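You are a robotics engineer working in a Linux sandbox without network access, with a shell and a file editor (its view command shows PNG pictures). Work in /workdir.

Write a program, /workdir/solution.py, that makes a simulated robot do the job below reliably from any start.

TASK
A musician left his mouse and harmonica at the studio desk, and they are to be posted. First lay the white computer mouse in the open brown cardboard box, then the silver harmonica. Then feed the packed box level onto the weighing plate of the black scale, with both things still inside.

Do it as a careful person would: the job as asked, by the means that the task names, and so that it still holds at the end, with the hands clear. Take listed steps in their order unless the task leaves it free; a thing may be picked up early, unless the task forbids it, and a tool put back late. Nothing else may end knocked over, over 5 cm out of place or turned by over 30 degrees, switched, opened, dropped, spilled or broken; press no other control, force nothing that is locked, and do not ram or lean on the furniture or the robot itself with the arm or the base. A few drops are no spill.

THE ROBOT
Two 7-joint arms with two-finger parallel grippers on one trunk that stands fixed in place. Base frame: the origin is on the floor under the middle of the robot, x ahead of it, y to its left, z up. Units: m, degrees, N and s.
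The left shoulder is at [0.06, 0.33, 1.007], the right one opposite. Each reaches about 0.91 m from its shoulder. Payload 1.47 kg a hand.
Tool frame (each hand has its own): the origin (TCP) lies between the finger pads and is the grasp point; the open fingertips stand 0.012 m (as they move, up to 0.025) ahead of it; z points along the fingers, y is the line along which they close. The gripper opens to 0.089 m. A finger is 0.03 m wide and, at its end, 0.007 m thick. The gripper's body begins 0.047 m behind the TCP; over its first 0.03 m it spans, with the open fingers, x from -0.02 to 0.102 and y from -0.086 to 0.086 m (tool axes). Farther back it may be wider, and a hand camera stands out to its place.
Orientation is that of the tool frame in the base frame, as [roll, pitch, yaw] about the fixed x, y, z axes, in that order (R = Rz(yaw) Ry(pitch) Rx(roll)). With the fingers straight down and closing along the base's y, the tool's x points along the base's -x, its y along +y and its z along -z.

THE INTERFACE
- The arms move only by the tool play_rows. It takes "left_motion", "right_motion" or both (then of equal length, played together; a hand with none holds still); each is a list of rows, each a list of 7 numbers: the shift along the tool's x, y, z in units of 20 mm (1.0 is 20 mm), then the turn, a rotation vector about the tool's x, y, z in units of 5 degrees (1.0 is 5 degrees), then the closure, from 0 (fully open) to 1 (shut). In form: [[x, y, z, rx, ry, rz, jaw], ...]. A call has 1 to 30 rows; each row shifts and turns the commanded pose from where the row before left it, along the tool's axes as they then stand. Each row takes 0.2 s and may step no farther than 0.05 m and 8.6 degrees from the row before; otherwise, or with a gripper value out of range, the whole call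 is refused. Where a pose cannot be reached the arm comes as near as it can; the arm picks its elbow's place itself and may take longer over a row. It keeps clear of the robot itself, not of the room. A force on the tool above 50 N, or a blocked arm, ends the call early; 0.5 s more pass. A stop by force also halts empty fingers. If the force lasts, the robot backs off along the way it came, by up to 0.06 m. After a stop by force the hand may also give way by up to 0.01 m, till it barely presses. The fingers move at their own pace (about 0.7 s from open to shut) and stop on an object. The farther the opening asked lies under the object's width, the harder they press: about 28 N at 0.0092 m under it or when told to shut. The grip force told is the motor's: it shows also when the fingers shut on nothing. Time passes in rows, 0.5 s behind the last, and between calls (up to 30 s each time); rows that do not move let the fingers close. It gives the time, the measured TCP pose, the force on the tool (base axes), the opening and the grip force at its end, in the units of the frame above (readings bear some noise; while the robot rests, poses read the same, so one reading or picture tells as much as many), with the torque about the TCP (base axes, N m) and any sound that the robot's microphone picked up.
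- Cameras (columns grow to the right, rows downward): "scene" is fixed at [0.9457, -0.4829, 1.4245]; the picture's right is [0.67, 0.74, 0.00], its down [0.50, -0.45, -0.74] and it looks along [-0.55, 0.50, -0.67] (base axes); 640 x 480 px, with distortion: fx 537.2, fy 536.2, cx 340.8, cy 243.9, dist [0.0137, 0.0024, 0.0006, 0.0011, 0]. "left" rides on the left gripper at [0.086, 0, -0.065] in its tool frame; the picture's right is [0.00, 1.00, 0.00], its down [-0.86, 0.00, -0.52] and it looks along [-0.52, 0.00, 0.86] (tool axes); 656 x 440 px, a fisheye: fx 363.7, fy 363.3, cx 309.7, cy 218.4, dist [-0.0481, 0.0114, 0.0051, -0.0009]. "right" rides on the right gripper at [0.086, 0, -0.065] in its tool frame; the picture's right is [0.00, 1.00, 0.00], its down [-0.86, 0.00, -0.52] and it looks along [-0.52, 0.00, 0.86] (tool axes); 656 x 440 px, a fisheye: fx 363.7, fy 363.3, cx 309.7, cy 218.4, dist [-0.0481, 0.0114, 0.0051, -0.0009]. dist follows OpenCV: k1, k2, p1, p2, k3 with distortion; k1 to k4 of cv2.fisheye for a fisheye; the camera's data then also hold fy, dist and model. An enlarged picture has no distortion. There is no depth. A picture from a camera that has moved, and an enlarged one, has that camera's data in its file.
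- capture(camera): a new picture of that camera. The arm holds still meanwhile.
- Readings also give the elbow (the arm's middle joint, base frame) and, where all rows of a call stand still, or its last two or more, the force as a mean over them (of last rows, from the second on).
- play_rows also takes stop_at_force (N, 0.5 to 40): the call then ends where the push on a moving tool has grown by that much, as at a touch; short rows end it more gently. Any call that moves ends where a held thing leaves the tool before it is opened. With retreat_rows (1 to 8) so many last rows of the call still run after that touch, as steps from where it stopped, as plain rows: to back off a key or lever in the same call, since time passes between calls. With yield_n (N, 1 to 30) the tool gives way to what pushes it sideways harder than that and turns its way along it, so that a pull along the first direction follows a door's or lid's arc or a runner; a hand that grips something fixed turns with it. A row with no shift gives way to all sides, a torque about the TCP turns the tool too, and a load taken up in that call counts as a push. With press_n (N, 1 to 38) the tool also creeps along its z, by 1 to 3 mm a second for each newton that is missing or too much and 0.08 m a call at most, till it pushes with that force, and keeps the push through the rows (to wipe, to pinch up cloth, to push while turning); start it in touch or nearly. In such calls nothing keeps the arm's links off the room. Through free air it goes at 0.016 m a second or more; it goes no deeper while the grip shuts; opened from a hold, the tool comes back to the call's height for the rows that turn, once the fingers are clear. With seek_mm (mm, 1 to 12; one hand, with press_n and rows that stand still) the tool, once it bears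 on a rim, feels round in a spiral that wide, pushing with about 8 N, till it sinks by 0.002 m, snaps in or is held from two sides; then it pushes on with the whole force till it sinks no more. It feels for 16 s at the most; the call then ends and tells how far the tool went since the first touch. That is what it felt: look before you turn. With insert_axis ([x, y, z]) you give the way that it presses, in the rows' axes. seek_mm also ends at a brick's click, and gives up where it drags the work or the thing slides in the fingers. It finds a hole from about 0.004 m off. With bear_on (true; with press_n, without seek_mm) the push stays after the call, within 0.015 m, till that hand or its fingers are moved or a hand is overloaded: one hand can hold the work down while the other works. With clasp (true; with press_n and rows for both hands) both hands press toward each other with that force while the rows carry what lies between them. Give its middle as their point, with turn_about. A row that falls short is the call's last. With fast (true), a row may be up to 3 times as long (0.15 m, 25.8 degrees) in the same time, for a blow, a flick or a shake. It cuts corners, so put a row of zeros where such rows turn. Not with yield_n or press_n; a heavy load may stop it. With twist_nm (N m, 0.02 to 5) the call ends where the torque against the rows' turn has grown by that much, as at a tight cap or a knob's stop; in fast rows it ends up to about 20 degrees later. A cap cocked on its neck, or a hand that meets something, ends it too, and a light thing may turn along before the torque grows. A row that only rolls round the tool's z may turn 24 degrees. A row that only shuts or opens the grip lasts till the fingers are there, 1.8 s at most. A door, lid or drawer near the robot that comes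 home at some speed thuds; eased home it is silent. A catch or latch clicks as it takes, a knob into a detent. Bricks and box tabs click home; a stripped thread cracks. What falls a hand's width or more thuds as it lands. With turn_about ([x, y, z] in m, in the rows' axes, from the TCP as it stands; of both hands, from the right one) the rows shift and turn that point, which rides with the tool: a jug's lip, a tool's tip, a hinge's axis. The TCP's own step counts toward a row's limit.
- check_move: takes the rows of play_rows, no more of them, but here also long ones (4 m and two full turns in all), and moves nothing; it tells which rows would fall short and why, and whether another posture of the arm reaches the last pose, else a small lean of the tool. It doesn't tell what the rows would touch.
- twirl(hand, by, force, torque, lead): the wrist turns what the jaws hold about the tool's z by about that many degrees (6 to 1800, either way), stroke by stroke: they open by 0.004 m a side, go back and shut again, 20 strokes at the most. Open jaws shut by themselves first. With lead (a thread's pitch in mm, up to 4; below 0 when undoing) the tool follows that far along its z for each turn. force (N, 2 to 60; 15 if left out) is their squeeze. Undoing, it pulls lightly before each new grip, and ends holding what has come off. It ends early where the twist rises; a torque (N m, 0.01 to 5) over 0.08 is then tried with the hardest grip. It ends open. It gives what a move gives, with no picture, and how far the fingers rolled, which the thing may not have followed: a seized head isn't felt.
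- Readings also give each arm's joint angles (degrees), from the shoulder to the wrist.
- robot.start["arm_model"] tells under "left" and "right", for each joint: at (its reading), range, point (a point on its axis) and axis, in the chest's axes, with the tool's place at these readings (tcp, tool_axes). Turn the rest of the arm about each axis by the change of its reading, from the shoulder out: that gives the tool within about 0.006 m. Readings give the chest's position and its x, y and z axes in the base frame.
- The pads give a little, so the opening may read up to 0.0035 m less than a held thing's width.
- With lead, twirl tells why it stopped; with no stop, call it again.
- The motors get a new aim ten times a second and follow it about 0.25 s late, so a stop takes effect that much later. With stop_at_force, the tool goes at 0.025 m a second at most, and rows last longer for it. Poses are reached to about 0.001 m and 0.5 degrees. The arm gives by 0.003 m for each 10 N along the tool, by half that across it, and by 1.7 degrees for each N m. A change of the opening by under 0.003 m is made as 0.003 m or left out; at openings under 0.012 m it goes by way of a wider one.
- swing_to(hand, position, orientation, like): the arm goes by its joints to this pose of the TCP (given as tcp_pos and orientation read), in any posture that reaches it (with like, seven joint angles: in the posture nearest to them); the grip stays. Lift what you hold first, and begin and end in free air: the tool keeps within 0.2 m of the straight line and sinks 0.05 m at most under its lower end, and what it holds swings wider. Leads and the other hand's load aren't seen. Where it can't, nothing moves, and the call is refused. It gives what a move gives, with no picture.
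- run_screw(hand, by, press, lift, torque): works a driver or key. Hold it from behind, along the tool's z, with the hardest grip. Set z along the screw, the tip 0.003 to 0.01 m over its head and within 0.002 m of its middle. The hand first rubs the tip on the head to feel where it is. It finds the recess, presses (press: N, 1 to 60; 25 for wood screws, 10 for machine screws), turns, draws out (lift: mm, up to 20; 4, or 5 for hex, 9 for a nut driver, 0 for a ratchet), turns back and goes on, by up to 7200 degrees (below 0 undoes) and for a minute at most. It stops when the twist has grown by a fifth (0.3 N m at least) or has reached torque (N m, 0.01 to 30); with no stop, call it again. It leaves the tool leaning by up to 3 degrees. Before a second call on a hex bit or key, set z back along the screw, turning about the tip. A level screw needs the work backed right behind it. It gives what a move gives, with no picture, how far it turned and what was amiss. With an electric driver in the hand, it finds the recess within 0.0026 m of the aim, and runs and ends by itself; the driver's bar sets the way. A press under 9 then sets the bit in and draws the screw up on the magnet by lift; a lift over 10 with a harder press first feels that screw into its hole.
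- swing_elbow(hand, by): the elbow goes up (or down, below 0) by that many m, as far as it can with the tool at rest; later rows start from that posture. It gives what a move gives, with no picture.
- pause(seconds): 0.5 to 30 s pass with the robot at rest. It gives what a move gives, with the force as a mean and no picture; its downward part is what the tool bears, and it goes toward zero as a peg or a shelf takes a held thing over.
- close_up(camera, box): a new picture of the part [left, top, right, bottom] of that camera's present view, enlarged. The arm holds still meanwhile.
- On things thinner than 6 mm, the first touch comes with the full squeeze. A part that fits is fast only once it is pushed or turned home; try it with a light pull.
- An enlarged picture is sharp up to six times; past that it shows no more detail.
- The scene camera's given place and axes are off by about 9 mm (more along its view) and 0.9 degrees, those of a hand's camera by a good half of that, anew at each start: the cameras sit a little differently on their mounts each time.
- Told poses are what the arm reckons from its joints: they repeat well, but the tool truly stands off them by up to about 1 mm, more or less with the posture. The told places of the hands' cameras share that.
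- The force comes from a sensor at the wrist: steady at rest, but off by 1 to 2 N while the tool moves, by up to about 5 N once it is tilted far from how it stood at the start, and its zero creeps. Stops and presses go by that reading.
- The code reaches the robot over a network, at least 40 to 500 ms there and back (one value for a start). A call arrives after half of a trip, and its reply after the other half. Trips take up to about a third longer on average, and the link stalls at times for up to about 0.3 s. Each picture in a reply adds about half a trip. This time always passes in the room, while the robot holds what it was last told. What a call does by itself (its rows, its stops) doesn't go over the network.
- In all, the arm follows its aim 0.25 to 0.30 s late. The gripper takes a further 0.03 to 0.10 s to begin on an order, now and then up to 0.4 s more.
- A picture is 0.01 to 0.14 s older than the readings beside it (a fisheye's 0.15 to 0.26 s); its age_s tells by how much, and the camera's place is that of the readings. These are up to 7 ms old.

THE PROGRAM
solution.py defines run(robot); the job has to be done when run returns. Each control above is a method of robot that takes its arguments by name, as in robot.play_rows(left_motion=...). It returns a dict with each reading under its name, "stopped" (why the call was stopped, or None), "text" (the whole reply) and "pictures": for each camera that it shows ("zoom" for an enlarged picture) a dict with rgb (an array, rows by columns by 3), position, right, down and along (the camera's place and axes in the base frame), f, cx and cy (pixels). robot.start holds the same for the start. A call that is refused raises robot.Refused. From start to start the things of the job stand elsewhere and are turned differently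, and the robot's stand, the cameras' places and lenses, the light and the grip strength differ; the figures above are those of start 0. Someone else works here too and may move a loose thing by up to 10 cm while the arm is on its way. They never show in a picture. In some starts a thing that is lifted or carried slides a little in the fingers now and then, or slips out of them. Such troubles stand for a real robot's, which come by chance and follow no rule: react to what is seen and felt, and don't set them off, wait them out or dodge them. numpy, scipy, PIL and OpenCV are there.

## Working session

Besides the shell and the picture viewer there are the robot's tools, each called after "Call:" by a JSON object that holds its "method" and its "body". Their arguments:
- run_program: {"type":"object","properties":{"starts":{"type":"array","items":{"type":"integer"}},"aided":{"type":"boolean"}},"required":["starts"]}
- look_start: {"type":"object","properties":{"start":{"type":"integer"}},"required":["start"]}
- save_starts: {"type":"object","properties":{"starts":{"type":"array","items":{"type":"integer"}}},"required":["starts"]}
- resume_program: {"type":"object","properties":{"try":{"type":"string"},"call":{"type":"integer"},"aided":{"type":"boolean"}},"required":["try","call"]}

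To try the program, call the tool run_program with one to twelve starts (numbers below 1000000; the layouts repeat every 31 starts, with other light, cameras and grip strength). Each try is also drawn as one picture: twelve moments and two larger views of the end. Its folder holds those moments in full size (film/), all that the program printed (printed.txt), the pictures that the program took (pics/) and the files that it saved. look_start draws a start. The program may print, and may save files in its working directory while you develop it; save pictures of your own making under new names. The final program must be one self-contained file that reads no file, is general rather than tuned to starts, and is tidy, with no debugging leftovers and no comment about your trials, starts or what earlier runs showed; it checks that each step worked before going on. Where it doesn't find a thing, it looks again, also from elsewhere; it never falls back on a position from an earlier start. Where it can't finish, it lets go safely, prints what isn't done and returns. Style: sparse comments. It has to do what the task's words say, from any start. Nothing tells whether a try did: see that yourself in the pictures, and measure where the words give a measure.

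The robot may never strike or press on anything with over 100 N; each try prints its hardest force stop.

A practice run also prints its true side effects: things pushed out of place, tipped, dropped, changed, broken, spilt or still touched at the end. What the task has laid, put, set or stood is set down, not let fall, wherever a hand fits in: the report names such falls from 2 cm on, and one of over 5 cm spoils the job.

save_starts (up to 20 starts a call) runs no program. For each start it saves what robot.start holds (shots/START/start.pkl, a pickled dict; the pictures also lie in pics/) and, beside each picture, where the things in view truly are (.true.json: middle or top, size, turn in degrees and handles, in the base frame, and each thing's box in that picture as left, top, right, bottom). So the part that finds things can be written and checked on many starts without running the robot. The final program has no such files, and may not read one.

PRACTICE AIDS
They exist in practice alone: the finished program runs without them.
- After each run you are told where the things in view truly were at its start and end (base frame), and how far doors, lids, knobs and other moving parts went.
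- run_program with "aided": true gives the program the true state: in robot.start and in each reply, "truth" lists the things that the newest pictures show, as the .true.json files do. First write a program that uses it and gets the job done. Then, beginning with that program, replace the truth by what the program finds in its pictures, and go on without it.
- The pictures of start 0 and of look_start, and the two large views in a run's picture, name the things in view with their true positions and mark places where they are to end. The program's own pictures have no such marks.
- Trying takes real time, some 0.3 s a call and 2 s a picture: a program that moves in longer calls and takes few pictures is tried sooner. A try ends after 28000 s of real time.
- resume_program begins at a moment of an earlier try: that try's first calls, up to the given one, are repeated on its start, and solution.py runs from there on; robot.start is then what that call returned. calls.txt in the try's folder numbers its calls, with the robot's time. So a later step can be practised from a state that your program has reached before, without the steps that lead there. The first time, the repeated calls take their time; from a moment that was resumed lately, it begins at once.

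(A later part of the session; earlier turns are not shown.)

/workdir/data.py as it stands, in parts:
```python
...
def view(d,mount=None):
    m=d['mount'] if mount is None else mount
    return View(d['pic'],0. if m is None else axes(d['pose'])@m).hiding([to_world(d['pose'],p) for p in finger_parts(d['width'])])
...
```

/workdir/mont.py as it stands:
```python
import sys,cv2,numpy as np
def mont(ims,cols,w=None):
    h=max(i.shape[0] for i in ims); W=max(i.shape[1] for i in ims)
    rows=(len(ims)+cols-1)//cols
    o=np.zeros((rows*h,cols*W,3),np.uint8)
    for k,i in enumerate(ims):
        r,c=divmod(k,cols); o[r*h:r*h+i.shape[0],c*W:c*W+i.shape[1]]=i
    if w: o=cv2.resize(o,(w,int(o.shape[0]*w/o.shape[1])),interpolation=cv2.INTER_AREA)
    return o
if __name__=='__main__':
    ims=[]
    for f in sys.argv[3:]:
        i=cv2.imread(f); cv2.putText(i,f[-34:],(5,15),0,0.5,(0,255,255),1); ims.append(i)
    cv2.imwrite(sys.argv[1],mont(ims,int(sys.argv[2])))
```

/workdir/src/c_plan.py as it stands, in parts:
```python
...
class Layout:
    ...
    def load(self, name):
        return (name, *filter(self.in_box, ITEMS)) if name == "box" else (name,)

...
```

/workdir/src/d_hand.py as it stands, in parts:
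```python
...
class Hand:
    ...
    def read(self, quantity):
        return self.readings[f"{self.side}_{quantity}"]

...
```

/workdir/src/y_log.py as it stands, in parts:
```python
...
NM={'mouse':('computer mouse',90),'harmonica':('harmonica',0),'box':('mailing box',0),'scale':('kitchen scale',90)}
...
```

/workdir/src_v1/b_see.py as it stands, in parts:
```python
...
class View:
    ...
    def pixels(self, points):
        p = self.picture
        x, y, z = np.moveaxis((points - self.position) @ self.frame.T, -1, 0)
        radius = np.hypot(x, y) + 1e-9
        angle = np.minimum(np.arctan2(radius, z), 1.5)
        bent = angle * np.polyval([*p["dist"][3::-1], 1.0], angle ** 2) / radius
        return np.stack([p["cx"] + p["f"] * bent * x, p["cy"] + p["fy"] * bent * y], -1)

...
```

```bash
cd /workdir && cat src/d_hand.py src/e_job.py
```

```text
# ---------------------------------------------------------------- moving

class Hand:
    """One arm with its gripper and camera. Both hands share the latest readings."""

    def __init__(self, robot, side, readings):
        self.robot, self.side, self.readings = robot, side, readings
        self.opening = FULL_OPEN
        self.brightest = 0
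        self.mount = np.zeros(3)
        self.start_pose = self.pose
        self.view_of(robot.start["pictures"][side], self.start_pose)

    def read(self, quantity):
        return self.readings[f"{self.side}_{quantity}"]

    @property
    def pose(self):
        point = np.array(self.read("tcp_pos"), float)
        tool = Rotation.from_euler("xyz", self.read("orientation"), degrees=True).as_matrix()
        yaw = bearing(self.side, point) + SIDE[self.side] * self.read("joint angles")[6]
        return pose_from(point, tool @ FINGERS_DOWN, yaw)

    def holds(self, name):
        least, most = GRIPPED_WIDTH[name]
        return self.opening < least and least < self.read("gripper_width") < most

    def play(self, poses, **options):
        """Follow the poses; the result tells why the arm stopped early, if it did."""
        tools = axes(poses) @ FINGERS_DOWN
        closure = 1 - self.opening / FULL_OPEN
        rows = [[*(shift @ a / 0.02), *(Rotation.from_matrix(a.T @ b).as_rotvec(degrees=True) / 5),
                 closure] for shift, a, b in zip(np.diff(poses[:, :3], axis=0), tools, tools[1:])]
        for part in np.array_split(rows, (len(rows) + 29) // 30):
            reply = self.robot.play_rows(**{f"{self.side}_motion": part.tolist()}, **options)
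            self.readings.update(reply)
            if reply["stopped"]:
                return reply["stopped"]
        return None

    def move(self, *waypoints, step=0.04, turn=8.0, slack=0.005):
        stopped = self.play(along([self.pose, *waypoints], step, turn))
        miss = relative(waypoints[-1], self.pose)
        if stopped or np.linalg.norm(miss[:3]) > slack or np.linalg.norm(miss[3:]) > 600 * slack:
            raise Setback(f"the {self.side} hand fell short: {stopped or 'out of reach'}")

    def feel(self, target, creep=0.0, force=4.0):
        """Go down until something is touched, creeping over the last stretch."""
        pose = self.pose
        near = shifted(target, (0, 0, np.clip(pose[2] - target[2], 0, creep)))
        poses = np.vstack([along([pose, near], 0.004, 3), along([near, target], 0.0015, 3)[1:]])
        return self.play(poses, stop_at_force=force)

    def carry(self, name, *waypoints):
        try:
            self.move(*waypoints, step=0.02, turn=5.0, slack=0.008)
        finally:
            self.check_hold(name)

    def lower(self, name, end, creep=0.018):
        """Set the held thing down by feel."""
        self.feel(shifted(end, (0, 0, -0.008)), creep)
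        self.check_hold(name)

    def check_hold(self, name):
        if not self.holds(name):
            raise Setback(f"the {name} slipped out of the fingers")

    def wipe(self, shift):
        """Press down lightly and move along the desk."""
        pose = self.pose
        self.play(along([pose] * 4 + [shifted(pose, shift)], 0.005, 3), press_n=5,
                  insert_axis=(-axes(pose)[2] @ FINGERS_DOWN).tolist())

    def grip(self, opening):
        self.opening = opening
        self.play(np.array([self.pose] * 2))

    def rise(self, height=TRAVEL_HEIGHT):
        pose = self.pose
        if pose[2] < height - 0.005:
            lifts = [raised(self.side, pose, min(z, height)) for z in (pose[2] + 0.04, height)]
            self.move(*lifts, slack=0.03)

    def travel(self, target, back):
        """Go over everything to a high pose, turning only well in front of the desk's back."""
        self.rise()
        ends = [shifted(pose, (min(back - 0.17 - pose[0], 0), 0, 0))
                for pose in (self.pose, target)]
        self.move(*ends, target, slack=0.03)

    def lift_elbow(self):
        """Bring the elbow up, where the joints have room to both sides."""
        pose, sign = self.pose, SIDE[self.side]
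        ahead = bearing(self.side, pose)
        with suppress(self.robot.Refused):
            self.readings.update(self.robot.swing_to(
                hand=self.side, position=self.read("tcp_pos"), orientation=self.read("orientation"),
                like=[-sign * ahead, -30, 0, 120, 0, 90, sign * (pose[3] - ahead)]))

    def view_of(self, picture, pose):
        width = self.read("gripper_width")
        if width > FULL_OPEN - 0.002:
            self.brightest = np.maximum(self.brightest, picture["rgb"])
            mount = mount_offset({**picture, "rgb": self.brightest}, pose)
            self.mount = self.mount if mount is None else mount
        view = View(picture, axes(pose) @ self.mount)
        return view.hiding([to_world(pose, part) for part in finger_parts(width)])

    def view_of_start(self):
        return self.view_of(self.robot.start["pictures"][self.side], self.start_pose)

    def look(self):
        return self.view_of(self.robot.capture(camera=self.side)["pictures"][self.side], self.pose)


# ---------------------------------------------------------------- the job

STEPS = {"mouse": "lay the mouse in the box", "harmonica": "lay the harmonica in the box",
         "box": "set the packed box on the scale"}
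HOME = {side: (0.33, 0.22 * SIDE[side], 1.12) for side in HANDS}
# Places to look from: the hand, its distance from the desk's back, its y and its z.
LOOKOUTS = [("left", 0.33, 0.18, 1.12), ("right", 0.33, -0.17, 1.12)]
MORE_LOOKOUTS = [("right", 0.22, -0.05, 1.05), ("left", 0.22, 0.12, 1.05),
                 ("right", 0.3, -0.36, 1.08), ("left", 0.3, 0.36, 1.08)]


class Job:
    def __init__(self, robot):
        readings = dict(robot.start)
        self.robot = robot
        self.hands = {side: Hand(robot, side, readings) for side in HANDS}
        self.layout = Layout()
        self.finder = Finder(self.layout)
        self.fallen = set()
        self.doubted = set()

    # ------------------------------------------------------------ looking

    def other(self, hand):
        return self.hands["left" if hand.side == "right" else "right"]

    def park(self, hand, work_y, facing=None):
        """Bring a hand out of the way of work at this y, facing a point if one is given."""
        sign = SIDE[hand.side]
        place = np.array([0.32, sign * np.clip(sign * work_y + 0.34, 0.32, 0.6), 1.1])
        pose = pose_at(place, bearing(hand.side, place) - 150 * sign)
        hand.travel(pose if facing is None else viewpoint(hand.side, place, facing),
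                    self.layout.back)

    def look_from(self, side, distance, y, z):
        hand, back = self.hands[side], self.layout.back
        if abs(hand.read("joint angles")[2]) > 45:
            hand.travel(unwound(side, pose_at(HOME[side], 180)), back)
            hand.lift_elbow()
        hand.travel(unwound(side, pose_at((max(back - distance, 0.3), y, z), 180)), back)
        if hand.opening < FULL_OPEN:
            hand.grip(FULL_OPEN)
        return hand.look()

    def size_up_room(self):
        """Draw both hands back, and find the back of the desk from there."""
        views = []
        for hand in self.hands.values():
            hand.rise(1.1)
            home = pose_at(HOME[hand.side], hand.pose[3])
            # Tipped back, the camera has a light ground behind the fingertips that locate it.
            hand.move(compose(home, pose_at((0, 0, 0), 0, (0, -15))), slack=0.05)
            hand.look()
            hand.move(home, slack=0.05)
            views += [hand.look(), hand.view_of_start()]
        for hand in self.hands.values():
            hand.lift_elbow()
        back, length = find_back(views)
        if length < 0.03:
            raise Setback("cannot see how far the desk is free")
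        self.layout.back = back

    def survey(self):
        """Find all things afresh, looking from more places while one is in doubt."""
        layout, finder = self.layout, self.finder
        if layout.back is None:
            self.size_up_room()
        inner_first = sorted(LOOKOUTS, key=lambda at: SIDE[at[0]] * self.hands[at[0]].pose[1])
        views = [self.look_from(*lookout) for lookout in inner_first]
        merits = {}

        def look_for(names):
            for name in names:
                sighting = finder.search_desk(name, views)
                merits[name] = finder.merit(name, sighting)
                if merits[name] > PLAUSIBLE[name]:
                    layout.things[name] = sighting.pose

        def below(least):
            return [name for name in merits if merits[name] <= least[name]]

        look_for(("box", "scale"))
        back, length = find_back(views)
        layout.back = back if length > 0.06 and abs(back - layout.back) < 0.04 else layout.back
        bases = {name: layout.things[name] for name in merits if name not in below(PLAUSIBLE)}
        layout.clutter = find_clutter(views, layout.back, bases)
        look_for(ITEMS)
        for side, *place in MORE_LOOKOUTS:
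            if below(CONVINCING):
                self.park(self.other(self.hands[side]), place[1])
                views.append(self.look_from(side, *place))
                look_for(below(CONVINCING))
        if below(PLAUSIBLE):
            raise Setback("cannot see the " + " or the ".join(below(PLAUSIBLE)))

    def confirm(self, name, hand, load=()):
        """The thing's pose as seen from close above; it has to be about where it was."""
        before = self.layout.things[name]
        sighting = self.finder.search_near(name, [hand.look().hiding(load)])
        if sighting.quality < PLAUSIBLE[name]:
            self.finder.rule_out(name)
            raise Setback(f"the {name} is not where it was")
        sighting.pose[3] = before[3] + wrap(sighting.pose[3] - before[3], 180)
        self.layout.move(name, sighting.pose)
        if offset(sighting.pose, before) > 0.025:
            raise Setback(f"the {name} has moved")
        return sighting.pose

    def seems_gone(self, name, view):
        """A last glance from very close, where little shows; it is heeded once in a row."""
        if name in self.doubted:
            self.doubted.remove(name)
            return False
        pose = self.layout.things[name]
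        fits = [refine(model, view, pose) for model in self.finder.models(name)]
        if all(fit.score < (PLAUSIBLE[name] - 0.08) * fit.seen or gap(fit.pose, pose) > 0.016
               for fit in fits):
            self.doubted.add(name)
        return name in self.doubted

    def confirm_scale(self, hand, load):
        """The held box hides the scale, so the idle hand looks whether it has stayed put."""
        before, watcher = self.layout.things["scale"], self.other(hand)
        self.park(watcher, hand.pose[1], facing=before[:3])
        parts = [*finger_parts(hand.opening), PALM, BACK_BLOCK, CAMERA_MOUNT]
        view = watcher.look().hiding([*load, *(to_world(hand.pose, part) for part in parts)])
        sighting = self.finder.search_near("scale", [view])
        if (gap(sighting.pose, before) > 0.025
                and sighting.quality > max(refine("scale", view, before).quality + 0.2, 0.6)):
            self.layout.move("scale", sighting.pose)
            raise Setback("the scale has moved")

    # ------------------------------------------------------------ handling

    def close_in(self, name, hand, grasp, opening):
        """Bring the hand to hover over a grasp, and look at the thing again from there."""
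        high, hover = approach(hand.side, grasp)[:2]
        hand.travel(high, self.layout.back)
        hand.grip(opening)
        hand.move(hover, slack=0.01)
        return self.confirm(name, hand)

    def take(self, name, hold):
        hand = self.hands[hold.side]
        planned = unwound(hand.side, compose(self.layout.things[name], hold.grip))
        grasp = compose(self.close_in(name, hand, planned, OPENING[name]), hold.grip)
        grasp[3] = planned[3] + wrap(grasp[3] - planned[3])
        if room(to_world(grasp, HAND_POINTS[name]), self.layout.blocks(name)) < 0:
            raise Setback(f"there is no room for the fingers at the {name}")
        self.finder.handled.add(name)
        hand.move(shifted(grasp, (0, 0, 0.05)), slack=0.01)
        if hand.feel(grasp) and hand.pose[2] > grasp[2] + 0.005:
            raise Setback(f"the fingers met something on the way to the {name}")
        if self.seems_gone(name, hand.look()):
            raise Setback(f"the {name} does not seem to be between the fingers")
        hand.grip(SQUEEZE[name])
        if not hand.holds(name):
            hand.grip(OPENING[name])
            self.finder.rule_out(name)
            raise Setback(f"the fingers missed the {name}")
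        self.fallen.add(name)

    def deliver(self, name, hold):
        hand, layout = self.hands[hold.side], self.layout
        base = "scale" if name == "box" else "box"
        plan = layout.plan_delivery(name, hold, hand.pose, layout.goals(name))
        if plan is None:
            raise Setback(f"there is no way to bring the {name} to the {base}")
        goal = relative(layout.things[base], plan.end)
        hand.carry(name, *plan.route)
        load = [to_world(compose(hand.pose, inverse(hold.grip)), BODY_POINTS[name])]
        if name == "box":
            self.confirm_scale(hand, load)
        else:
            self.confirm("box", hand, load)
        end = compose(layout.things[base], goal)
        hand.carry(name, pose_at((*end[:2], plan.route[-1][2]), end[3], end[4:]))
        hand.lower(name, end)
        if hand.pose[2] > end[2] + 0.02:
            raise Setback(f"the {name} came down on something")
        self.fallen.discard(name)

    def release(self, name, hold):
        """Note where the thing now lies, and open the fingers."""
        hand, layout = self.hands[hold.side], self.layout
        layout.move(name, layout.resting(name, compose(hand.pose, inverse(hold.grip))))
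        hand.grip(OPENING[name])

    def put_back(self, name, hold):
        """Set a held thing down on a free place near where it came from."""
        hand, layout = self.hands[hold.side], self.layout
        spots = [layout.resting(name, spot) for spot in layout.spots_around(name)[:8]]
        plan = layout.plan_delivery(name, hold, hand.pose, spots)
        with suppress(Setback, self.robot.Refused):
            if plan:
                hand.carry(name, *plan.route)
        with suppress(Setback):
            pose = hand.pose
            hand.lower(name, shifted(pose, (0, 0, DESK + hold.grip[2] - pose[2])), creep=0.04)

    def transfer(self, name, plan):
        hold, hand, sign = plan.hold, self.hands[plan.hold.side], SIDE[plan.hold.side]
        self.park(self.other(hand), min(plan.route[0][1], plan.end[1], key=lambda y: sign * y))
        self.layout.attempts[kind_of(name, hold.side, hold.grip)] += 1
        self.take(name, hold)
        try:
            self.deliver(name, hold)
        except (Setback, self.robot.Refused):
            if hand.holds(name):
                self.put_back(name, hold)
            raise
        finally:
            self.release(name, hold)

    def drag(self, name):
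        """Slide a hemmed-in thing into the open with the fingertips on its top."""
        plan = self.layout.plan_drag(name)
        if plan is None:
            raise Setback(f"there is no way to get at the {name}")
        side, touch, shift = plan
        hand, before = self.hands[side], self.layout.things[name]
        self.park(self.other(hand), touch[1])
        touch = shifted(touch, self.close_in(name, hand, touch, 0.04)[:3] - before[:3])
        self.finder.handled.add(name)
        hand.grip(0.0)
        hand.move(shifted(touch, (0, 0, 0.03)), slack=0.01)
        if not hand.feel(shifted(touch, (0, 0, -0.008)), creep=0.02, force=3.0):
            raise Setback(f"the fingers missed the {name}")
        hand.wipe(shift)
        self.layout.things[name] = shifted(self.layout.things[name], shift)

    # ------------------------------------------------------------ deciding

    def left_to_do(self):
        todo = [name for name in ITEMS if not self.layout.in_box(name)]
        return todo + ["box"] if todo or not self.layout.box_on_plate() else []

    def next_step(self):
        """Take the next step; the result tells whether there was one."""
        todo = self.left_to_do()
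        for name in STEPS:
            fell_into_place = name in self.fallen and name not in todo
            self.fallen.discard(name)
            plan = self.layout.plan_transfer(name) if fell_into_place or name in todo else None
            if plan:
                self.transfer(name, plan)
            elif name not in todo:
                continue
            elif name in ITEMS:
                self.drag(name)
            else:
                raise Setback("there is no room to carry the box")
            return True
        return False

    def work(self):
        """Do the job; the result lists the steps that are not done."""
        for _ in range(16):
            try:
                for hand in self.hands.values():
                    hand.rise()
                self.survey()
                if not self.next_step():
                    return []
            except (Setback, self.robot.Refused) as trouble:
                print(f"Looking again: {trouble}.")
        for hand in self.hands.values():
            with suppress(Setback, self.robot.Refused):
                hand.rise()
        return self.left_to_do()


def run(robot):
    undone = Job(robot).work()
    print("Not done: " + "; ".join(STEPS[name] for name in undone) if undone else "Done.")
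```

```bash
cd /workdir && cat src/x_rim.py src/y_log.py lg.py sh.py data.py ed.py; ls runs | tail -30
```

```text
_carry=Hand.carry;LEFT={'mouse':1,'harmonica':1,'box':1};JOB=[None]
_init=Job.__init__
def init(s,r): _init(s,r);JOB[0]=s;s.rng=np.random.default_rng(int(np.sum(r.start['pictures']['left']['rgb'])))
Job.__init__=init
def carry(self,name,*w):
    J=JOB[0];f=sys._getframe(1)
    if LEFT[name] and f.f_code.co_name=='deliver' and len(w)>1:
        LEFT[name]-=1;hold=f.f_locals['hold'];base='scale' if name=='box' else 'box'
        B=Block(J.layout.things[base],*SIZE[base][:2],1.);s=J.rng.uniform(-.018,.018) if name!='box' else J.rng.uniform(-.04,.06)
        P=along([self.pose,*w],.004,1.5);d=np.array([B.distance(compose(p,inverse(hold.grip))[None,:3])[0] for p in P])
        k=np.argmax(d<s) if (d<s).any() else len(P)-1
        _carry(self,name,w[0],P[k]);self.grip(.089 if name=='mouse' else .05);print('DROP',name,'%.3f'%s);self.opening=SQUEEZE[name]
        raise Setback('test drop')
    _carry(self,name,*w)
Hand.carry=carry
_survey=Job.survey
def survey(s):
    try: _survey(s)
    finally: log('TRUTH',{k[:3]:(t['centre'],t['yaw'],t.get('tilt')) for k,t in SPY[0].T.items() if k in('computer mouse','harmonica','mailing box')})
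Job.survey=survey


import pickle, time
NM={'mouse':('computer mouse',90),'harmonica':('harmonica',0),'box':('mailing box',0),'scale':('kitchen scale',90)}
class Spy:
    def __init__(s,r):
        s.r=r;s.start=r.start;s.Refused=r.Refused;s.T={};s.note(r.start);s.n=0
    def note(s,a):
        tr=a.get('truth') or []
        if isinstance(tr,dict): tr=tr.get('things',[])
        s.fresh=set()
        for t in tr:
            k=t['name']+('_top' if 'top' in t else '');s.T[k]=t;s.fresh.add(k)
        return a
    def __getattr__(s,k):
        return lambda **kw: s.note(getattr(s.r,k)(**kw))
SPY=[None]
def tp(n):
    t=SPY[0].T[NM[n][0]];return pose_at((*t['centre'][:2],t['foot_top_z'][0]),t['yaw']+NM[n][1])
_view_of=Hand.view_of
def view_of(self,picture,pose):
    v=_view_of(self,picture,pose);s=SPY[0];f=sys._getframe(2);tags=[]
    while f and len(tags)<4: tags.append(f.f_code.co_name);f=f.f_back
    p={k:x for k,x in picture.items() if k!='rgb'};p['png']=cv2.imencode('.png',np.asarray(picture['rgb']))[1]
    pickle.dump(dict(pic=p,side=self.side,pose=pose,width=self.read('gripper_width'),truth=dict(s.T),fresh=set(s.fresh),tags=tags,mount=self.mount,t=self.readings['time_s']),open('look%03d.pkl'%s.n,'wb'));s.n+=1
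    return v
Hand.view_of=view_of
_play=Hand.play
def play(self,poses,**o):
    r=_play(self,poses,**o);p=self.pose
    open('moves.txt','a').write('%.1f %s %s n%d -> %s miss %s w%.4f F%s J%s %s\n'%(self.readings['time_s'],self.side[0],sys._getframe(2).f_code.co_name,len(poses)-1,np.round(p,3).tolist(),np.round((p-poses[-1])*[1e3,1e3,1e3,1,1,1],1).tolist(),self.read('gripper_width'),self.read('ft_force'),np.round(self.read('joint angles')).tolist(),r or ''))
    return r
Hand.play=play
import sys
def log(*a): open('moves.txt','a').write('# '+' '.join(map(str,a))+'\n')
_search=Finder.search
def search(self,name,views,area,models):
    r=_search(self,name,views,area,models);e=''
    if NM[name][0] in SPY[0].T:
        t=tp(name);e='ERR %s %.0f'%(np.round((r.pose-t)[:3]*1e3).astype(int).tolist(),wrap(r.pose[3]-t[3],180))
    log('search',name,sys._getframe(2).f_code.co_name,'look',SPY[0].n-1,np.round(r.pose,3).tolist(),'q%.2f seen%.2f'%(r.quality,r.seen),e);return r
Finder.search=search
_run=run
def run(robot):
    SPY[0]=Spy(robot);t=time.process_time();_run(SPY[0]);print('cpu %.0f looks %d'%(time.process_time()-t,SPY[0].n))
import sys,re
# lg.py run t0 t1 : compact move log
r=sys.argv[1];t0=float(sys.argv[2]) if len(sys.argv)>2 else 0;t1=float(sys.argv[3]) if len(sys.argv)>3 else 1e9;t=0
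for l in open('runs/%s/moves.txt'%r):
    if l[0]!='#':
        t=float(l.split()[0])
        m=re.match(r'(\S+ \S \S+ \S+) -> (\[.*?\]) miss (\[.*?\]) (w\S+) F(\[.*?\]) J(\[.*?\]) (.*)',l)
        p=eval(m[2]);ms=eval(m[3]);F=eval(m[5])
        s=m[1]+' %.3f %.3f %.3f %.0f %.0f %.0f '%tuple(p)+m[4]
        if max(map(abs,ms))>2: s+=' miss '+' '.join('%.0f'%x for x in ms)+' J'+' '.join('%.0f'%x for x in eval(m[6]))
        if max(map(abs,F))>3: s+=' F'+m[5]
        s+=' '+m[7][:int(sys.argv[4]) if len(sys.argv)>4 else 20]
    else:
        s=l.strip() if 'TRUTH' in l else re.sub(r'\[([^\]]*)\]',lambda m:' '.join('%.3g'%x for x in eval(m[0])),l.strip()).replace('search ','',1)
    if t0<=t<=t1: print(s)
exec(open('data.py').read())
# sh.py run:look,look ... -> v/a.png with truth (green)
ims=[]
for a in sys.argv[1:]:
    r,ks=a.split(':')
    for k in ks.split(','):
        d=pickle.load(open('runs/%s/look%03d.pkl'%(r,int(k)),'rb'));d['pic']['rgb']=cv2.imdecode(d['pic'].pop('png'),1)
        v=view(d);T={}
        for n,(nm,o) in NM.items():
            t=d['truth'].get(nm)
            if t: T[n]=pose_at((*t['centre'][:2],t['foot_top_z'][0]),t['yaw']+o)
        im=draw(d,v,T);cv2.putText(im,'%s %s %s t%.0f'%(r,k,d['tags'][0],d['t']),(5,15),0,0.5,(0,255,255),1);ims.append(im)
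cv2.imwrite('v/a.png',mont(ims,2 if len(ims)>1 else 1))
import pickle,glob,time,sys
exec(open('t1.py').read().split("if __name__")[0]+open('src/c_plan.py').read())
from mont import mont
def looks(run):
    out=[]
    for f in sorted(glob.glob(run+'/look*.pkl')):
        d=pickle.load(open(f,'rb'));d['pic']['rgb']=cv2.imdecode(d['pic'].pop('png'),1);d['f']=f;out.append(d)
    import os
    if os.path.exists(run+'/mounts.pkl'): M=pickle.load(open(run+'/mounts.pkl','rb'))
    else:
        M={}
        for h in HANDS:
            ds=[d for d in out if d['side']==h and d['width']>.087][:4];p=dict(ds[0]['pic']);p['rgb']=np.max([x['pic']['rgb'] for x in ds],0)
            M[h]=mount_offset(p,ds[0]['pose'])
        pickle.dump(M,open(run+'/mounts.pkl','wb'))
    for d in out: d['mount']=M[d['side']]
    return out
def view(d,mount=None):
    m=d['mount'] if mount is None else mount
    return View(d['pic'],0. if m is None else axes(d['pose'])@m).hiding([to_world(d['pose'],p) for p in finger_parts(d['width'])])
def draw(d,v,poses,col=(0,255,0),im=None):
    im=d['pic']['rgb'][...,::-1].copy() if im is None else im
    for n,p in poses.items():
        L,W,H,R=SIZE[n]
        for q in v.pixels(to_world(p,outline(L,W,R,40,MODELS[n][2])[0])): cv2.circle(im,tuple(np.int32(np.rint(q))),1,col,-1)
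    return im
RUNS=sorted(glob.glob('runs/00[67]_*'))
def sub(f,a,b,n=1):
    f='src/'+f;s=open(f).read();assert s.count(a)>=1,(f,a);assert n!=1 or s.count(a)==1,(f,a,s.count(a));open(f,'w').write(s.replace(a,b))
def cut(f,a,b,new):
    f='src/'+f;s=open(f).read();i=s.index(a);j=s.index(b,i) if b else len(s);open(f,'w').write(s[:i]+new+s[j:])
007_start23
007_start26
007_start28
007_start29
008_start28
008_start4
009_start3
009_start5
009_start6
009_start7
010_start31
010_start32
010_start43
010_start45
010_start47
010_start48
010_start49
010_start51
010_start54
010_start57
010_start59
010_start60
012_start33
012_start34
012_start35
012_start36
012_start37
012_start38
012_start39
012_start40
```

```bash
cd /workdir && python3 lg.py 012_start36 | grep -v travel | cut -c1-190 | head -130
```

```text
1.4 l rise n3 0.449 0.112 1.100 -180 -0 -0 w0.0888 
3.1 l size_up_room n5 0.330 0.220 1.120 -180 -0 15 w0.0888 
4.5 l size_up_room n2 0.330 0.220 1.120 -180 0 0 w0.0888 
5.9 r rise n2 0.383 -0.261 1.100 180 0 -0 w0.0888 
7.0 r size_up_room n2 0.330 -0.220 1.120 180 0 15 w0.0888 
8.4 r size_up_room n2 0.330 -0.220 1.120 180 0 -0 w0.0888 
# box look_for look 9 0.477 -0.046 0.76 116 0 0 q0.84 seen1.00 ERR 3 -2 0 0
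# scale look_for look 9 0.501 -0.302 0.76 -0.005 0 0 q0.92 seen1.00 ERR 1 -2 0 -0
# mouse look_for look 9 0.52 0.226 0.76 11.2 0 0 q0.92 seen1.00 ERR 5 1 -3 -1
# harmonica look_for look 9 0.704 -0.123 0.76 -0.068 0 0 q0.89 seen1.00 ERR 3 -2 0 -6
# TRUTH {'com': ([0.515, 0.225, 0.776], -78.0, 0), 'har': ([0.701, -0.121, 0.769], 6.0, 0), 'mai': ([0.474, -0.044, 0.78], -64.0, 0)}
31.5 l close_in n1 0.520 0.228 0.980 11 -0 0 w0.0780 
32.8 l close_in n3 0.521 0.226 0.878 11 0 -0 w0.0780 
# mouse confirm look 10 0.511 0.226 0.76 11.3 0 0 q0.88 seen1.00 ERR -4 1 -3 -1
34.3 l take n2 0.510 0.225 0.838 11 0 -0 w0.0780 
37.8 l take n14 0.511 0.226 0.787 11 -0 0 w0.0780 
39.3 l take n1 0.511 0.226 0.788 11 -0 0 w0.0580 
42.7 l carry n13 0.464 0.035 0.840 24 -0 0 w0.0584 
44.4 l carry n1 0.464 0.035 0.841 24 -0 0 w0.0888 
45.4 l release n1 0.464 0.035 0.841 24 -0 0 w0.0780 
47.1 l rise n5 0.464 0.035 0.981 24 -0 0 w0.0780 
54.5 l look_from n1 0.442 0.179 1.120 -180 -0 0 w0.0888 
# box search_desk look 13 0.477 -0.046 0.76 116 0 0 q0.88 seen1.00 ERR 3 -2 0 -0
# scale search_desk look 13 0.501 -0.303 0.76 -0.205 0 0 q0.92 seen1.00 ERR 1 -3 0 -0
# mouse search_desk look 13 0.462 0.013 0.763 21.9 0 0 q0.99 seen1.00 ERR 2 -1 0 -0
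# harmonica search_desk look 13 0.705 -0.122 0.76 5.32 0 0 q0.90 seen1.00 ERR 4 -1 0 -1
# TRUTH {'com': ([0.46, 0.014, 0.776], -68.0, 0), 'har': ([0.701, -0.121, 0.769], 6.0, 0), 'mai': ([0.474, -0.044, 0.78], -64.0, 0)}
67.9 r close_in n1 0.450 0.008 0.979 22 -0 -0 w0.0780 
69.2 r close_in n3 0.451 0.009 0.882 22 -0 0 w0.0780 
# mouse confirm look 14 0.457 0.016 0.763 25.3 0 0 q0.99 seen1.00 ERR -3 2 0 3
70.7 r take n2 0.446 0.011 0.841 25 0 -0 w0.0780 
74.2 r take n14 0.447 0.012 0.792 25 0 -0 w0.0780 
80.1 r take n1 0.447 0.012 0.792 25 0 -0 w0.0616 
81.8 r carry n5 0.454 -0.026 0.841 26 -0 0 w0.0616 
# box confirm look 16 0.457 -0.064 0.76 117 0 0 q0.61 seen0.51 ERR -26 20 -47 1
84.1 r carry n5 0.452 -0.073 0.840 26 0 0 w0.0616 
88.5 r lower n33 0.453 -0.073 0.807 26 -1 -0 w0.0616 miss 0 0 27 -0 -1 -0 J26 15 7 128 -5 38 11 stopped in row 17 (r
89.6 r release n1 0.453 -0.073 0.807 26 -0 -0 w0.0776 
91.5 r rise n6 0.452 -0.074 0.981 26 -0 -0 w0.0776 
97.6 r look_from n1 0.443 -0.170 1.120 180 -0 0 w0.0888 
# box search_desk look 18 0.487 -0.134 0.76 118 0 0 q0.48 seen1.00 ERR 6 -5 0 1
# box look_for look 18 0.487 -0.134 0.76 118 0 0 q0.48 seen1.00 ERR 6 -5 0 1
# scale search_desk look 18 0.501 -0.303 0.76 0.207 0 0 q0.92 seen0.86 ERR 1 -3 0 0
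# mouse search_desk look 18 0.468 -0.071 0.763 24.1 0 0 q0.99 seen1.00 ERR 4 -2 0 0
# harmonica search_desk look 18 0.704 -0.123 0.76 5.57 0 0 q0.94 seen1.00 ERR 3 -2 0 -0
# box search_desk look 19 0.489 -0.14 0.76 118 0 0 q0.60 seen0.73 ERR 8 -11 0 1
# TRUTH {'com': ([0.464, -0.069, 0.78], -66.0, 7), 'har': ([0.701, -0.121, 0.769], 6.0, 0), 'mai': ([0.481, -0.129, 0.791], -63.0, 7)}
120.5 l close_in n1 0.467 -0.071 0.980 -156 0 0 w0.0780 
121.8 l close_in n3 0.468 -0.071 0.882 -156 -0 0 w0.0780 
# mouse confirm look 20 0.469 -0.067 0.763 26 0 0 q0.98 seen1.00 ERR 5 2 0 2
123.3 l take n2 0.469 -0.066 0.841 -154 -0 -0 w0.0780 
126.8 l take n14 0.469 -0.066 0.790 -154 -0 -0 w0.0780 
132.8 l take n1 0.471 -0.067 0.794 -154 -1 -0 w0.0628 miss 2 -1 4 0 -1 -0 J35 32 10 104 -7 44 -105 F[1.4, 1.0, 4.1] 
135.1 l carry n7 0.474 -0.116 0.836 -152 1 0 w0.0616 miss -2 -1 -5 0 1 0 J38 36 11 90 -8 56 -100 
# box confirm look 22 0.492 -0.136 0.76 121 0 0 q0.26 seen0.61 ERR 6 46 -42 4
137.0 l carry n3 0.469 -0.137 0.841 -154 -0 -0 w0.0616 
142.3 l lower n33 0.469 -0.137 0.804 -154 -1 -0 w0.0620 miss -0 0 24 0 -0 -0 J39 40 12 89 -9 52 -100 stopped in row 3 (le
143.4 l release n1 0.469 -0.136 0.803 -154 -0 0 w0.0776 
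145.3 l rise n6 0.469 -0.137 0.979 -154 -0 0 w0.0776 
149.3 l look_from n1 0.442 0.179 1.122 -180 0 -0 w0.0888 
# box search_desk look 24 0.491 -0.212 0.76 116 0 0 q0.55 seen1.00 ERR 11 -11 0 0
# box look_for look 24 0.491 -0.212 0.76 116 0 0 q0.55 seen1.00 ERR 11 -11 0 0
# scale search_desk look 24 0.501 -0.301 0.76 0.08 0 0 q0.93 seen0.73 ERR 1 -1 0 0
# mouse search_desk look 24 0.47 -0.143 0.763 -338 0 0 q0.99 seen1.00 ERR 6 -2 -1 -2
# harmonica search_desk look 24 0.704 -0.122 0.76 2.66 0 0 q0.92 seen1.00 ERR 3 -1 0 -3
# box search_desk look 25 0.491 -0.212 0.76 116 0 0 q0.55 seen1.00 ERR 11 -11 0 0
# box look_for look 25 0.491 -0.212 0.76 116 0 0 q0.55 seen1.00 ERR 11 -11 0 0
# box search_desk look 26 0.491 -0.212 0.76 116 0 0 q0.55 seen1.00 ERR 11 -11 0 0
# box look_for look 26 0.491 -0.212 0.76 116 0 0 q0.55 seen1.00 ERR 11 -11 0 0
# box search_desk look 27 0.487 -0.211 0.76 117 0 0 q0.39 seen0.87 ERR 7 -10 0 1
# box look_for look 27 0.487 -0.211 0.76 117 0 0 q0.39 seen0.87 ERR 7 -10 0 1
# box search_desk look 28 0.487 -0.211 0.76 117 0 0 q0.39 seen0.87 ERR 7 -10 0 1
# box look_for look 28 0.487 -0.211 0.76 117 0 0 q0.39 seen0.87 ERR 7 -10 0 1
# TRUTH {'com': ([0.464, -0.141, 0.784], -66.0, 8), 'har': ([0.701, -0.121, 0.769], 6.0, 0), 'mai': ([0.48, -0.201, 0.796], -64.0, 8)}
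272.9 l close_in n1 0.471 -0.152 0.980 -64 -11 -10 w0.0396 
274.1 l close_in n2 0.472 -0.153 0.907 -64 -11 -9 w0.0396 
# mouse confirm look 29 0.464 -0.136 0.763 -339 0 0 q0.99 seen0.83 ERR 0 5 -1 -3
275.8 l drag n1 0.472 -0.153 0.907 -64 -11 -9 w0.0000 
277.1 l drag n2 0.467 -0.145 0.846 -64 -11 -10 w0.0000 
280.1 l drag n19 0.467 -0.146 0.823 -64 -11 -10 w0.0000 miss 0 -0 15 0 0 0 J4 47 55 101 -55 45 19 stopped in row 11 (l
285.5 l drag n24 0.429 -0.056 0.813 -64 -11 -10 w0.0000 miss 0 -2 -10 0 -0 -0 J-13 35 60 124 -55 33 20 F[0.8, -2.0, 5.4] 
287.4 l rise n6 0.429 -0.053 0.977 -64 -11 -10 w0.0000 miss 0 2 -3 0 0 -0 J-36 25 90 117 -33 52 5 
298.7 l look_from n1 0.442 0.180 1.120 -180 0 0 w0.0888 
# box search_desk look 31 0.453 -0.138 0.76 113 0 0 q0.46 seen1.00 ERR 6 -3 0 0
# box look_for look 31 0.455 -0.15 0.76 113 0 0 q0.54 seen1.00 ERR 8 -15 0 -0
# scale search_desk look 31 0.501 -0.302 0.76 -0.3 0 0 q0.93 seen0.84 ERR 1 -2 0 -0
# mouse search_desk look 31 0.439 -0.074 0.763 18.9 0 0 q0.99 seen1.00 ERR 4 -1 0 -1
# harmonica search_desk look 31 0.704 -0.125 0.76 8.23 0 0 q0.93 seen1.00 ERR 3 -4 0 2
# box search_desk look 32 0.456 -0.146 0.76 113 0 0 q0.77 seen0.60 ERR 9 -11 0 0
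# TRUTH {'com': ([0.435, -0.073, 0.78], -70.0, 7), 'har': ([0.701, -0.121, 0.769], 6.0, 0), 'mai': ([0.447, -0.135, 0.791], -67.0, 7)}
322.3 r close_in n1 0.439 -0.074 0.980 19 -0 0 w0.0780 
323.6 r close_in n3 0.440 -0.074 0.882 19 0 -0 w0.0780 
# mouse confirm look 33 0.428 -0.073 0.763 19.1 0 0 q0.98 seen1.00 ERR -7 0 0 -1
325.2 r take n2 0.427 -0.072 0.841 19 -0 0 w0.0780 
328.6 r take n14 0.428 -0.073 0.791 19 -0 -0 w0.0780 
334.6 r take n1 0.430 -0.072 0.794 20 -1 -1 w0.0628 miss 2 2 3 0 -0 -0 J49 14 -14 133 4 34 12 F[0.9, 0.9, 4.2] 
336.7 r carry n7 0.443 -0.122 0.837 22 1 0 w0.0616 miss -2 -2 -4 -1 1 0 J44 5 -16 134 3 41 3 
# box confirm look 35 0.432 -0.165 0.76 112 0 0 q0.66 seen0.48 ERR -27 20 -43 -1
338.5 r carry n3 0.428 -0.142 0.841 19 0 0 w0.0616 
344.3 r lower n33 0.429 -0.142 0.803 19 -1 -0 w0.0620 miss 1 0 23 -0 -1 -0 J44 7 -16 140 2 34 7 F[-0.3, 0.9, 4.0] stopped in row 5 (ri
345.4 r release n1 0.428 -0.142 0.801 19 -0 -0 w0.0780 miss -1 -0 -2 0 0 0 J44 7 -16 140 3 33 5 
347.3 r rise n6 0.428 -0.143 0.981 19 -0 -0 w0.0780 
353.8 r look_from n1 0.442 -0.169 1.119 180 0 0 w0.0888 
# box search_desk look 37 0.422 -0.191 0.76 21.7 0 0 q0.45 seen0.89 ERR -20 13 0 -88
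# box look_for look 37 0.432 -0.167 0.76 113 0 0 q0.26 seen0.98 ERR -10 37 0 3
# scale search_desk look 37 0.501 -0.304 0.76 179 0 0 q0.51 seen0.77 ERR 1 -4 0 -1
# scale look_for look 37 0.501 -0.304 0.76 179 0 0 q0.52 seen0.77 ERR 1 -4 0 -1
# mouse search_desk look 37 0.439 -0.144 0.763 24 0 0 q0.99 seen1.00 ERR 5 -2 -1 3
# harmonica search_desk look 37 0.704 -0.124 0.76 5.07 0 0 q0.94 seen1.00 ERR 3 -3 0 -1
# box search_desk look 38 0.422 -0.191 0.76 21.7 0 0 q0.45 seen0.89 ERR -20 13 0 -88
# box look_for look 38 0.422 -0.191 0.76 21.7 0 0 q0.45 seen0.89 ERR -20 13 0 -88
# scale search_desk look 38 0.501 -0.304 0.76 179 0 0 q0.52 seen0.77 ERR 1 -4 0 -1
# scale look_for look 38 0.501 -0.304 0.76 179 0 0 q0.52 seen0.77 ERR 1 -4 0 -1
# box search_desk look 39 0.422 -0.191 0.76 21.7 0 0 q0.45 seen0.89 ERR -20 13 0 -88
# box look_for look 39 0.45 -0.215 0.76 110 0 0 q0.43 seen1.00 ERR 8 -11 0 0
# scale search_desk look 39 0.501 -0.304 0.76 179 0 0 q0.52 seen0.77 ERR 1 -4 0 -1
# scale look_for look 39 0.501 -0.304 0.76 179 0 0 q0.52 seen0.77 ERR 1 -4 0 -1
# box search_desk look 40 0.443 -0.199 0.76 111 0 0 q0.49 seen0.98 ERR 1 5 0 1
# box look_for look 40 0.45 -0.215 0.76 110 0 0 q0.43 seen1.00 ERR 8 -11 0 0
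# scale search_desk look 40 0.5 -0.303 0.76 0.483 0 0 q0.92 seen0.55 ERR 0 -3 0 0
# box search_desk look 41 0.443 -0.199 0.76 111 0 0 q0.49 seen0.98 ERR 1 5 0 1
# box look_for look 41 0.443 -0.199 0.76 111 0 0 q0.49 seen0.98 ERR 1 5 0 1
# TRUTH {'com': ([0.434, -0.142, 0.783], -69.0, 9), 'har': ([0.701, -0.121, 0.769], 6.0, 0), 'mai': ([0.442, -0.204, 0.797], -70.0, 9)}
492.5 r close_in n1 0.702 -0.114 0.979 -88 5 -14 w0.0404 
494.6 r close_in n3 0.703 -0.114 0.894 -87 4 -14 w0.0404 
# harmonica confirm look 42 0.704 -0.12 0.76 5.62 0 0 q0.72 seen1.00 ERR 3 1 0 -0
497.1 r drag n1 0.703 -0.114 0.894 -87 5 -14 w0.0000 
498.2 r drag n2 0.703 -0.110 0.834 -87 4 -14 w0.0000 
501.9 r drag n19 0.704 -0.109 0.805 -87 5 -14 w0.0000 miss 0 1 10 -0 0 -0 J19 42 -0 90 0 34 106 stopped in row 15 (r
504.4 r drag n9 0.681 -0.109 0.805 -87 5 -15 w0.0000 miss 2 -0 0 -0 0 -0 J20 38 -1 97 -0 30 107 F[2.4, 0.2, 5.0] 
```

```bash
cd /workdir && for r in 33 34 35 37 38 39 40; do echo == $r; python3 lg.py 012_start$r | grep -E "TRUTH|look_for|search_desk" | awk '/TRUTH/{if($0!=p){print "look",l,$0};p=$0;next}{l=$5}' | cut -c1-170 | head -9; done; python3 - <<'E'
import pickle
d=pickle.load(open('runs/012_start37/look013.pkl','rb'));print(d['truth']['computer mouse'],d['truth']['harmonica'])
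E
```

```text
== 33
look 9 # TRUTH {'com': ([0.565, 0.275, 0.776], -78.0, 0), 'har': ([0.676, -0.103, 0.769], -59.0, 0), 'mai': ([0.523, -0.01, 0.78], 74.0, 0)}
look 13 # TRUTH {'com': ([0.523, 0.001, 0.775], 79.0, 175), 'har': ([0.676, -0.103, 0.769], -59.0, 0), 'mai': ([0.523, -0.01, 0.78], 74.0, 0)}
look 18 # TRUTH {'com': ([0.532, 0.014, 0.775], 74.0, 175), 'har': ([0.676, -0.103, 0.769], -59.0, 0), 'mai': ([0.523, -0.01, 0.78], 74.0, 0)}
look 22 # TRUTH {'com': ([0.532, 0.014, 0.775], 74.0, 175), 'har': ([0.737, -0.151, 0.769], -60.0, 0), 'mai': ([0.523, -0.01, 0.78], 74.0, 0)}
look 26 # TRUTH {'com': ([0.532, 0.014, 0.775], 74.0, 175), 'har': ([0.549, -0.075, 0.793], -23.0, 30), 'mai': ([0.523, -0.01, 0.78], 74.0, 0)}
look 35 # TRUTH {'com': ([0.532, 0.014, 0.775], 74.0, 175), 'har': ([0.524, -0.055, 0.772], -15.0, 0), 'mai': ([0.523, -0.01, 0.78], 74.0, 0)}
look 39 # TRUTH {'com': ([0.557, -0.165, 0.793], 87.0, 175), 'har': ([0.563, -0.233, 0.79], -3.0, 0), 'mai': ([0.553, -0.189, 0.798], 86.0, 0)}
look 44 # TRUTH {'com': ([0.568, -0.221, 0.793], 92.0, 175), 'har': ([0.58, -0.288, 0.79], 1.0, 0), 'mai': ([0.565, -0.245, 0.798], 91.0, 0)}
== 34
look 9 # TRUTH {'com': ([0.515, 0.225, 0.776], -78.0, 0), 'har': ([0.593, -0.167, 0.769], 17.0, 0), 'mai': ([0.5, -0.03, 0.78], -90.0, 0)}
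look 13 # TRUTH {'com': ([0.469, 0.142, 0.774], 106.0, 173), 'har': ([0.593, -0.167, 0.769], 17.0, 0), 'mai': ([0.5, -0.03, 0.78], -90.0, 0)}
look 18 # TRUTH {'com': ([0.496, -0.005, 0.775], 92.0, 175), 'har': ([0.593, -0.167, 0.769], 17.0, 0), 'mai': ([0.5, -0.03, 0.78], -90.0, 0)}
look 21 # TRUTH {'com': ([0.496, -0.005, 0.775], 92.0, 175), 'har': ([0.675, -0.171, 0.769], 16.0, 0), 'mai': ([0.5, -0.03, 0.78], -90.0, 0)}
look 29 # TRUTH {'com': ([0.496, -0.005, 0.775], 92.0, 175), 'har': ([0.671, -0.185, 0.772], 36.0, 90), 'mai': ([0.5, -0.03, 0.78], -90.0, 0)}
look 38 # TRUTH {'com': ([0.496, -0.005, 0.775], 92.0, 175), 'har': ([0.492, -0.074, 0.775], -180.0, 90), 'mai': ([0.5, -0.03, 0.78], -90.0, 0)}
look 46 # TRUTH {'com': ([0.512, -0.222, 0.793], 92.0, 175), 'har': ([0.507, -0.289, 0.793], -179.0, 90), 'mai': ([0.517, -0.246, 0.798], -90.0, 0)}
look 54 # TRUTH {'com': ([0.512, -0.277, 0.793], 93.0, 175), 'har': ([0.507, -0.343, 0.793], -178.0, 90), 'mai': ([0.516, -0.3, 0.798], -89.0, 0)}
== 35
look 9 # TRUTH {'com': ([0.515, 0.225, 0.776], -78.0, 0), 'har': ([0.665, -0.29, 0.769], 140.0, 0), 'mai': ([0.459, -0.062, 0.78], -27.0, 0)}
look 13 # TRUTH {'com': ([0.467, 0.091, 0.773], -26.0, 0), 'har': ([0.665, -0.29, 0.769], 140.0, 0), 'mai': ([0.459, -0.063, 0.78], -27.0, 0)}
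look 18 # TRUTH {'com': ([0.432, -0.048, 0.776], -28.0, 0), 'har': ([0.665, -0.29, 0.769], 140.0, 0), 'mai': ([0.459, -0.063, 0.78], -27.0, 0)}
look 22 # TRUTH {'com': ([0.432, -0.048, 0.776], -28.0, 0), 'har': ([0.533, -0.131, 0.823], 80.0, 1), 'mai': ([0.459, -0.063, 0.78], -27.0, 0)}
look 25 # TRUTH {'com': ([0.432, -0.048, 0.776], -28.0, 0), 'har': ([0.602, -0.149, 0.769], 31.0, 180), 'mai': ([0.459, -0.063, 0.78], -27.0, 0)}
look 39 # TRUTH {'com': ([0.432, -0.048, 0.776], -28.0, 0), 'har': ([0.498, -0.08, 0.772], 63.0, 180), 'mai': ([0.459, -0.063, 0.78], -27.0, 0)}
look 46 # TRUTH {'com': ([0.498, -0.202, 0.794], -74.0, 0), 'har': ([0.522, -0.271, 0.79], 17.0, 180), 'mai': ([0.504, -0.231, 0.798], -73.0, 0)}
look 51 # TRUTH {'com': ([0.519, -0.264, 0.794], -91.0, 0), 'har': ([0.522, -0.337, 0.79], 1.0, 180), 'mai': ([0.517, -0.294, 0.798], -89.0, 0)}
== 37
look 9 # TRUTH {'com': ([0.565, 0.225, 0.776], -78.0, 0), 'har': ([0.745, -0.145, 0.769], -107.0, 0), 'mai': ([0.525, 0.001, 0.78], -88.0, 0)}
look 17 # TRUTH {'com': ([0.517, 0.112, 0.79], -79.0, 77), 'har': ([0.745, -0.145, 0.769], -107.0, 0), 'mai': ([0.525, -0.001, 0.78], -88.0, 0)}
== 38
look 9 # TRUTH {'com': ([0.515, 0.225, 0.776], -78.0, 0), 'har': ([0.687, -0.208, 0.769], 63.0, 0), 'mai': ([0.465, 0.009, 0.78], 123.0, 0)}
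look 17 # TRUTH {'com': ([0.431, 0.139, 0.789], -145.0, 90), 'har': ([0.687, -0.208, 0.769], 63.0, 0), 'mai': ([0.465, 0.009, 0.78], 123.0, 0)}
== 39
look 9 # TRUTH {'com': ([0.565, 0.225, 0.776], -78.0, 0), 'har': ([0.736, -0.274, 0.769], -178.0, 0), 'mai': ([0.528, -0.074, 0.78], -34.0, 0)}
look 13 # TRUTH {'com': ([0.507, 0.016, 0.813], -41.0, 0), 'har': ([0.736, -0.274, 0.769], -178.0, 0), 'mai': ([0.528, -0.074, 0.78], -34.0, 0)}
== 40
look 9 # TRUTH {'com': ([0.515, 0.175, 0.776], -78.0, 0), 'har': ([0.681, -0.167, 0.769], 135.0, 0), 'mai': ([0.463, -0.045, 0.78], -43.0, 0)}
look 13 # TRUTH {'com': ([0.487, 0.074, 0.797], -48.0, 31), 'har': ([0.681, -0.167, 0.769], 135.0, 0), 'mai': ([0.463, -0.045, 0.78], -43.0, 0)}
{'name': 'computer mouse', 'centre': [0.517, 0.112, 0.79], 'size': [0.059, 0.103, 0.026], 'yaw': -79.0, 'tilt': 77, 'foot_top_z': [0.756, 0.823]} {'name': 'harmonica', 'centre': [0.745, -0.145, 0.769], 'size': [0.088, 0.025, 0.018], 'yaw': -107.0, 'tilt': 0, 'foot_top_z': [0.76, 0.778]}
```

```bash
cd /workdir && cat > sh2.py <<'E'
exec(open('data.py').read())
# sh2.py name run:look,look ... -> crops round the true place of a thing
name=sys.argv[1];ims=[]
for a in sys.argv[2:]:
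    r,ks=a.split(':')
    for k in ks.split(','):
        d=pickle.load(open('runs/%s/look%03d.pkl'%(r,int(k)),'rb'));d['pic']['rgb']=cv2.imdecode(d['pic'].pop('png'),1)
        v=view(d);t=d['truth'][NM[name][0]];c=v.pixels(np.array(t['centre']))
        s=0.085*363/np.linalg.norm(v.position-t['centre'])
        M=np.array([[150/s,0,150-c[0]*150/s],[0,150/s,150-c[1]*150/s]])
        im=cv2.warpAffine(d['pic']['rgb'][...,::-1].copy(),M,(300,300),flags=cv2.INTER_CUBIC)
        cv2.putText(im,'%s:%s %s tilt%d'%(r[-2:],k,d['side'][0],t['tilt']),(5,15),0,0.5,(0,255,255),1);ims.append(im)
cv2.imwrite('v/a.png',mont(ims,5))
E
python3 sh2.py mouse 012_start37:12,13,14,15,18 012_start38:12,13,14,15,18 012_start39:12,13,14,15,16 012_start40:12,13,14,15,16 012_start33:12,13,14 012_start34:12,13
```

```text
(no output)
```

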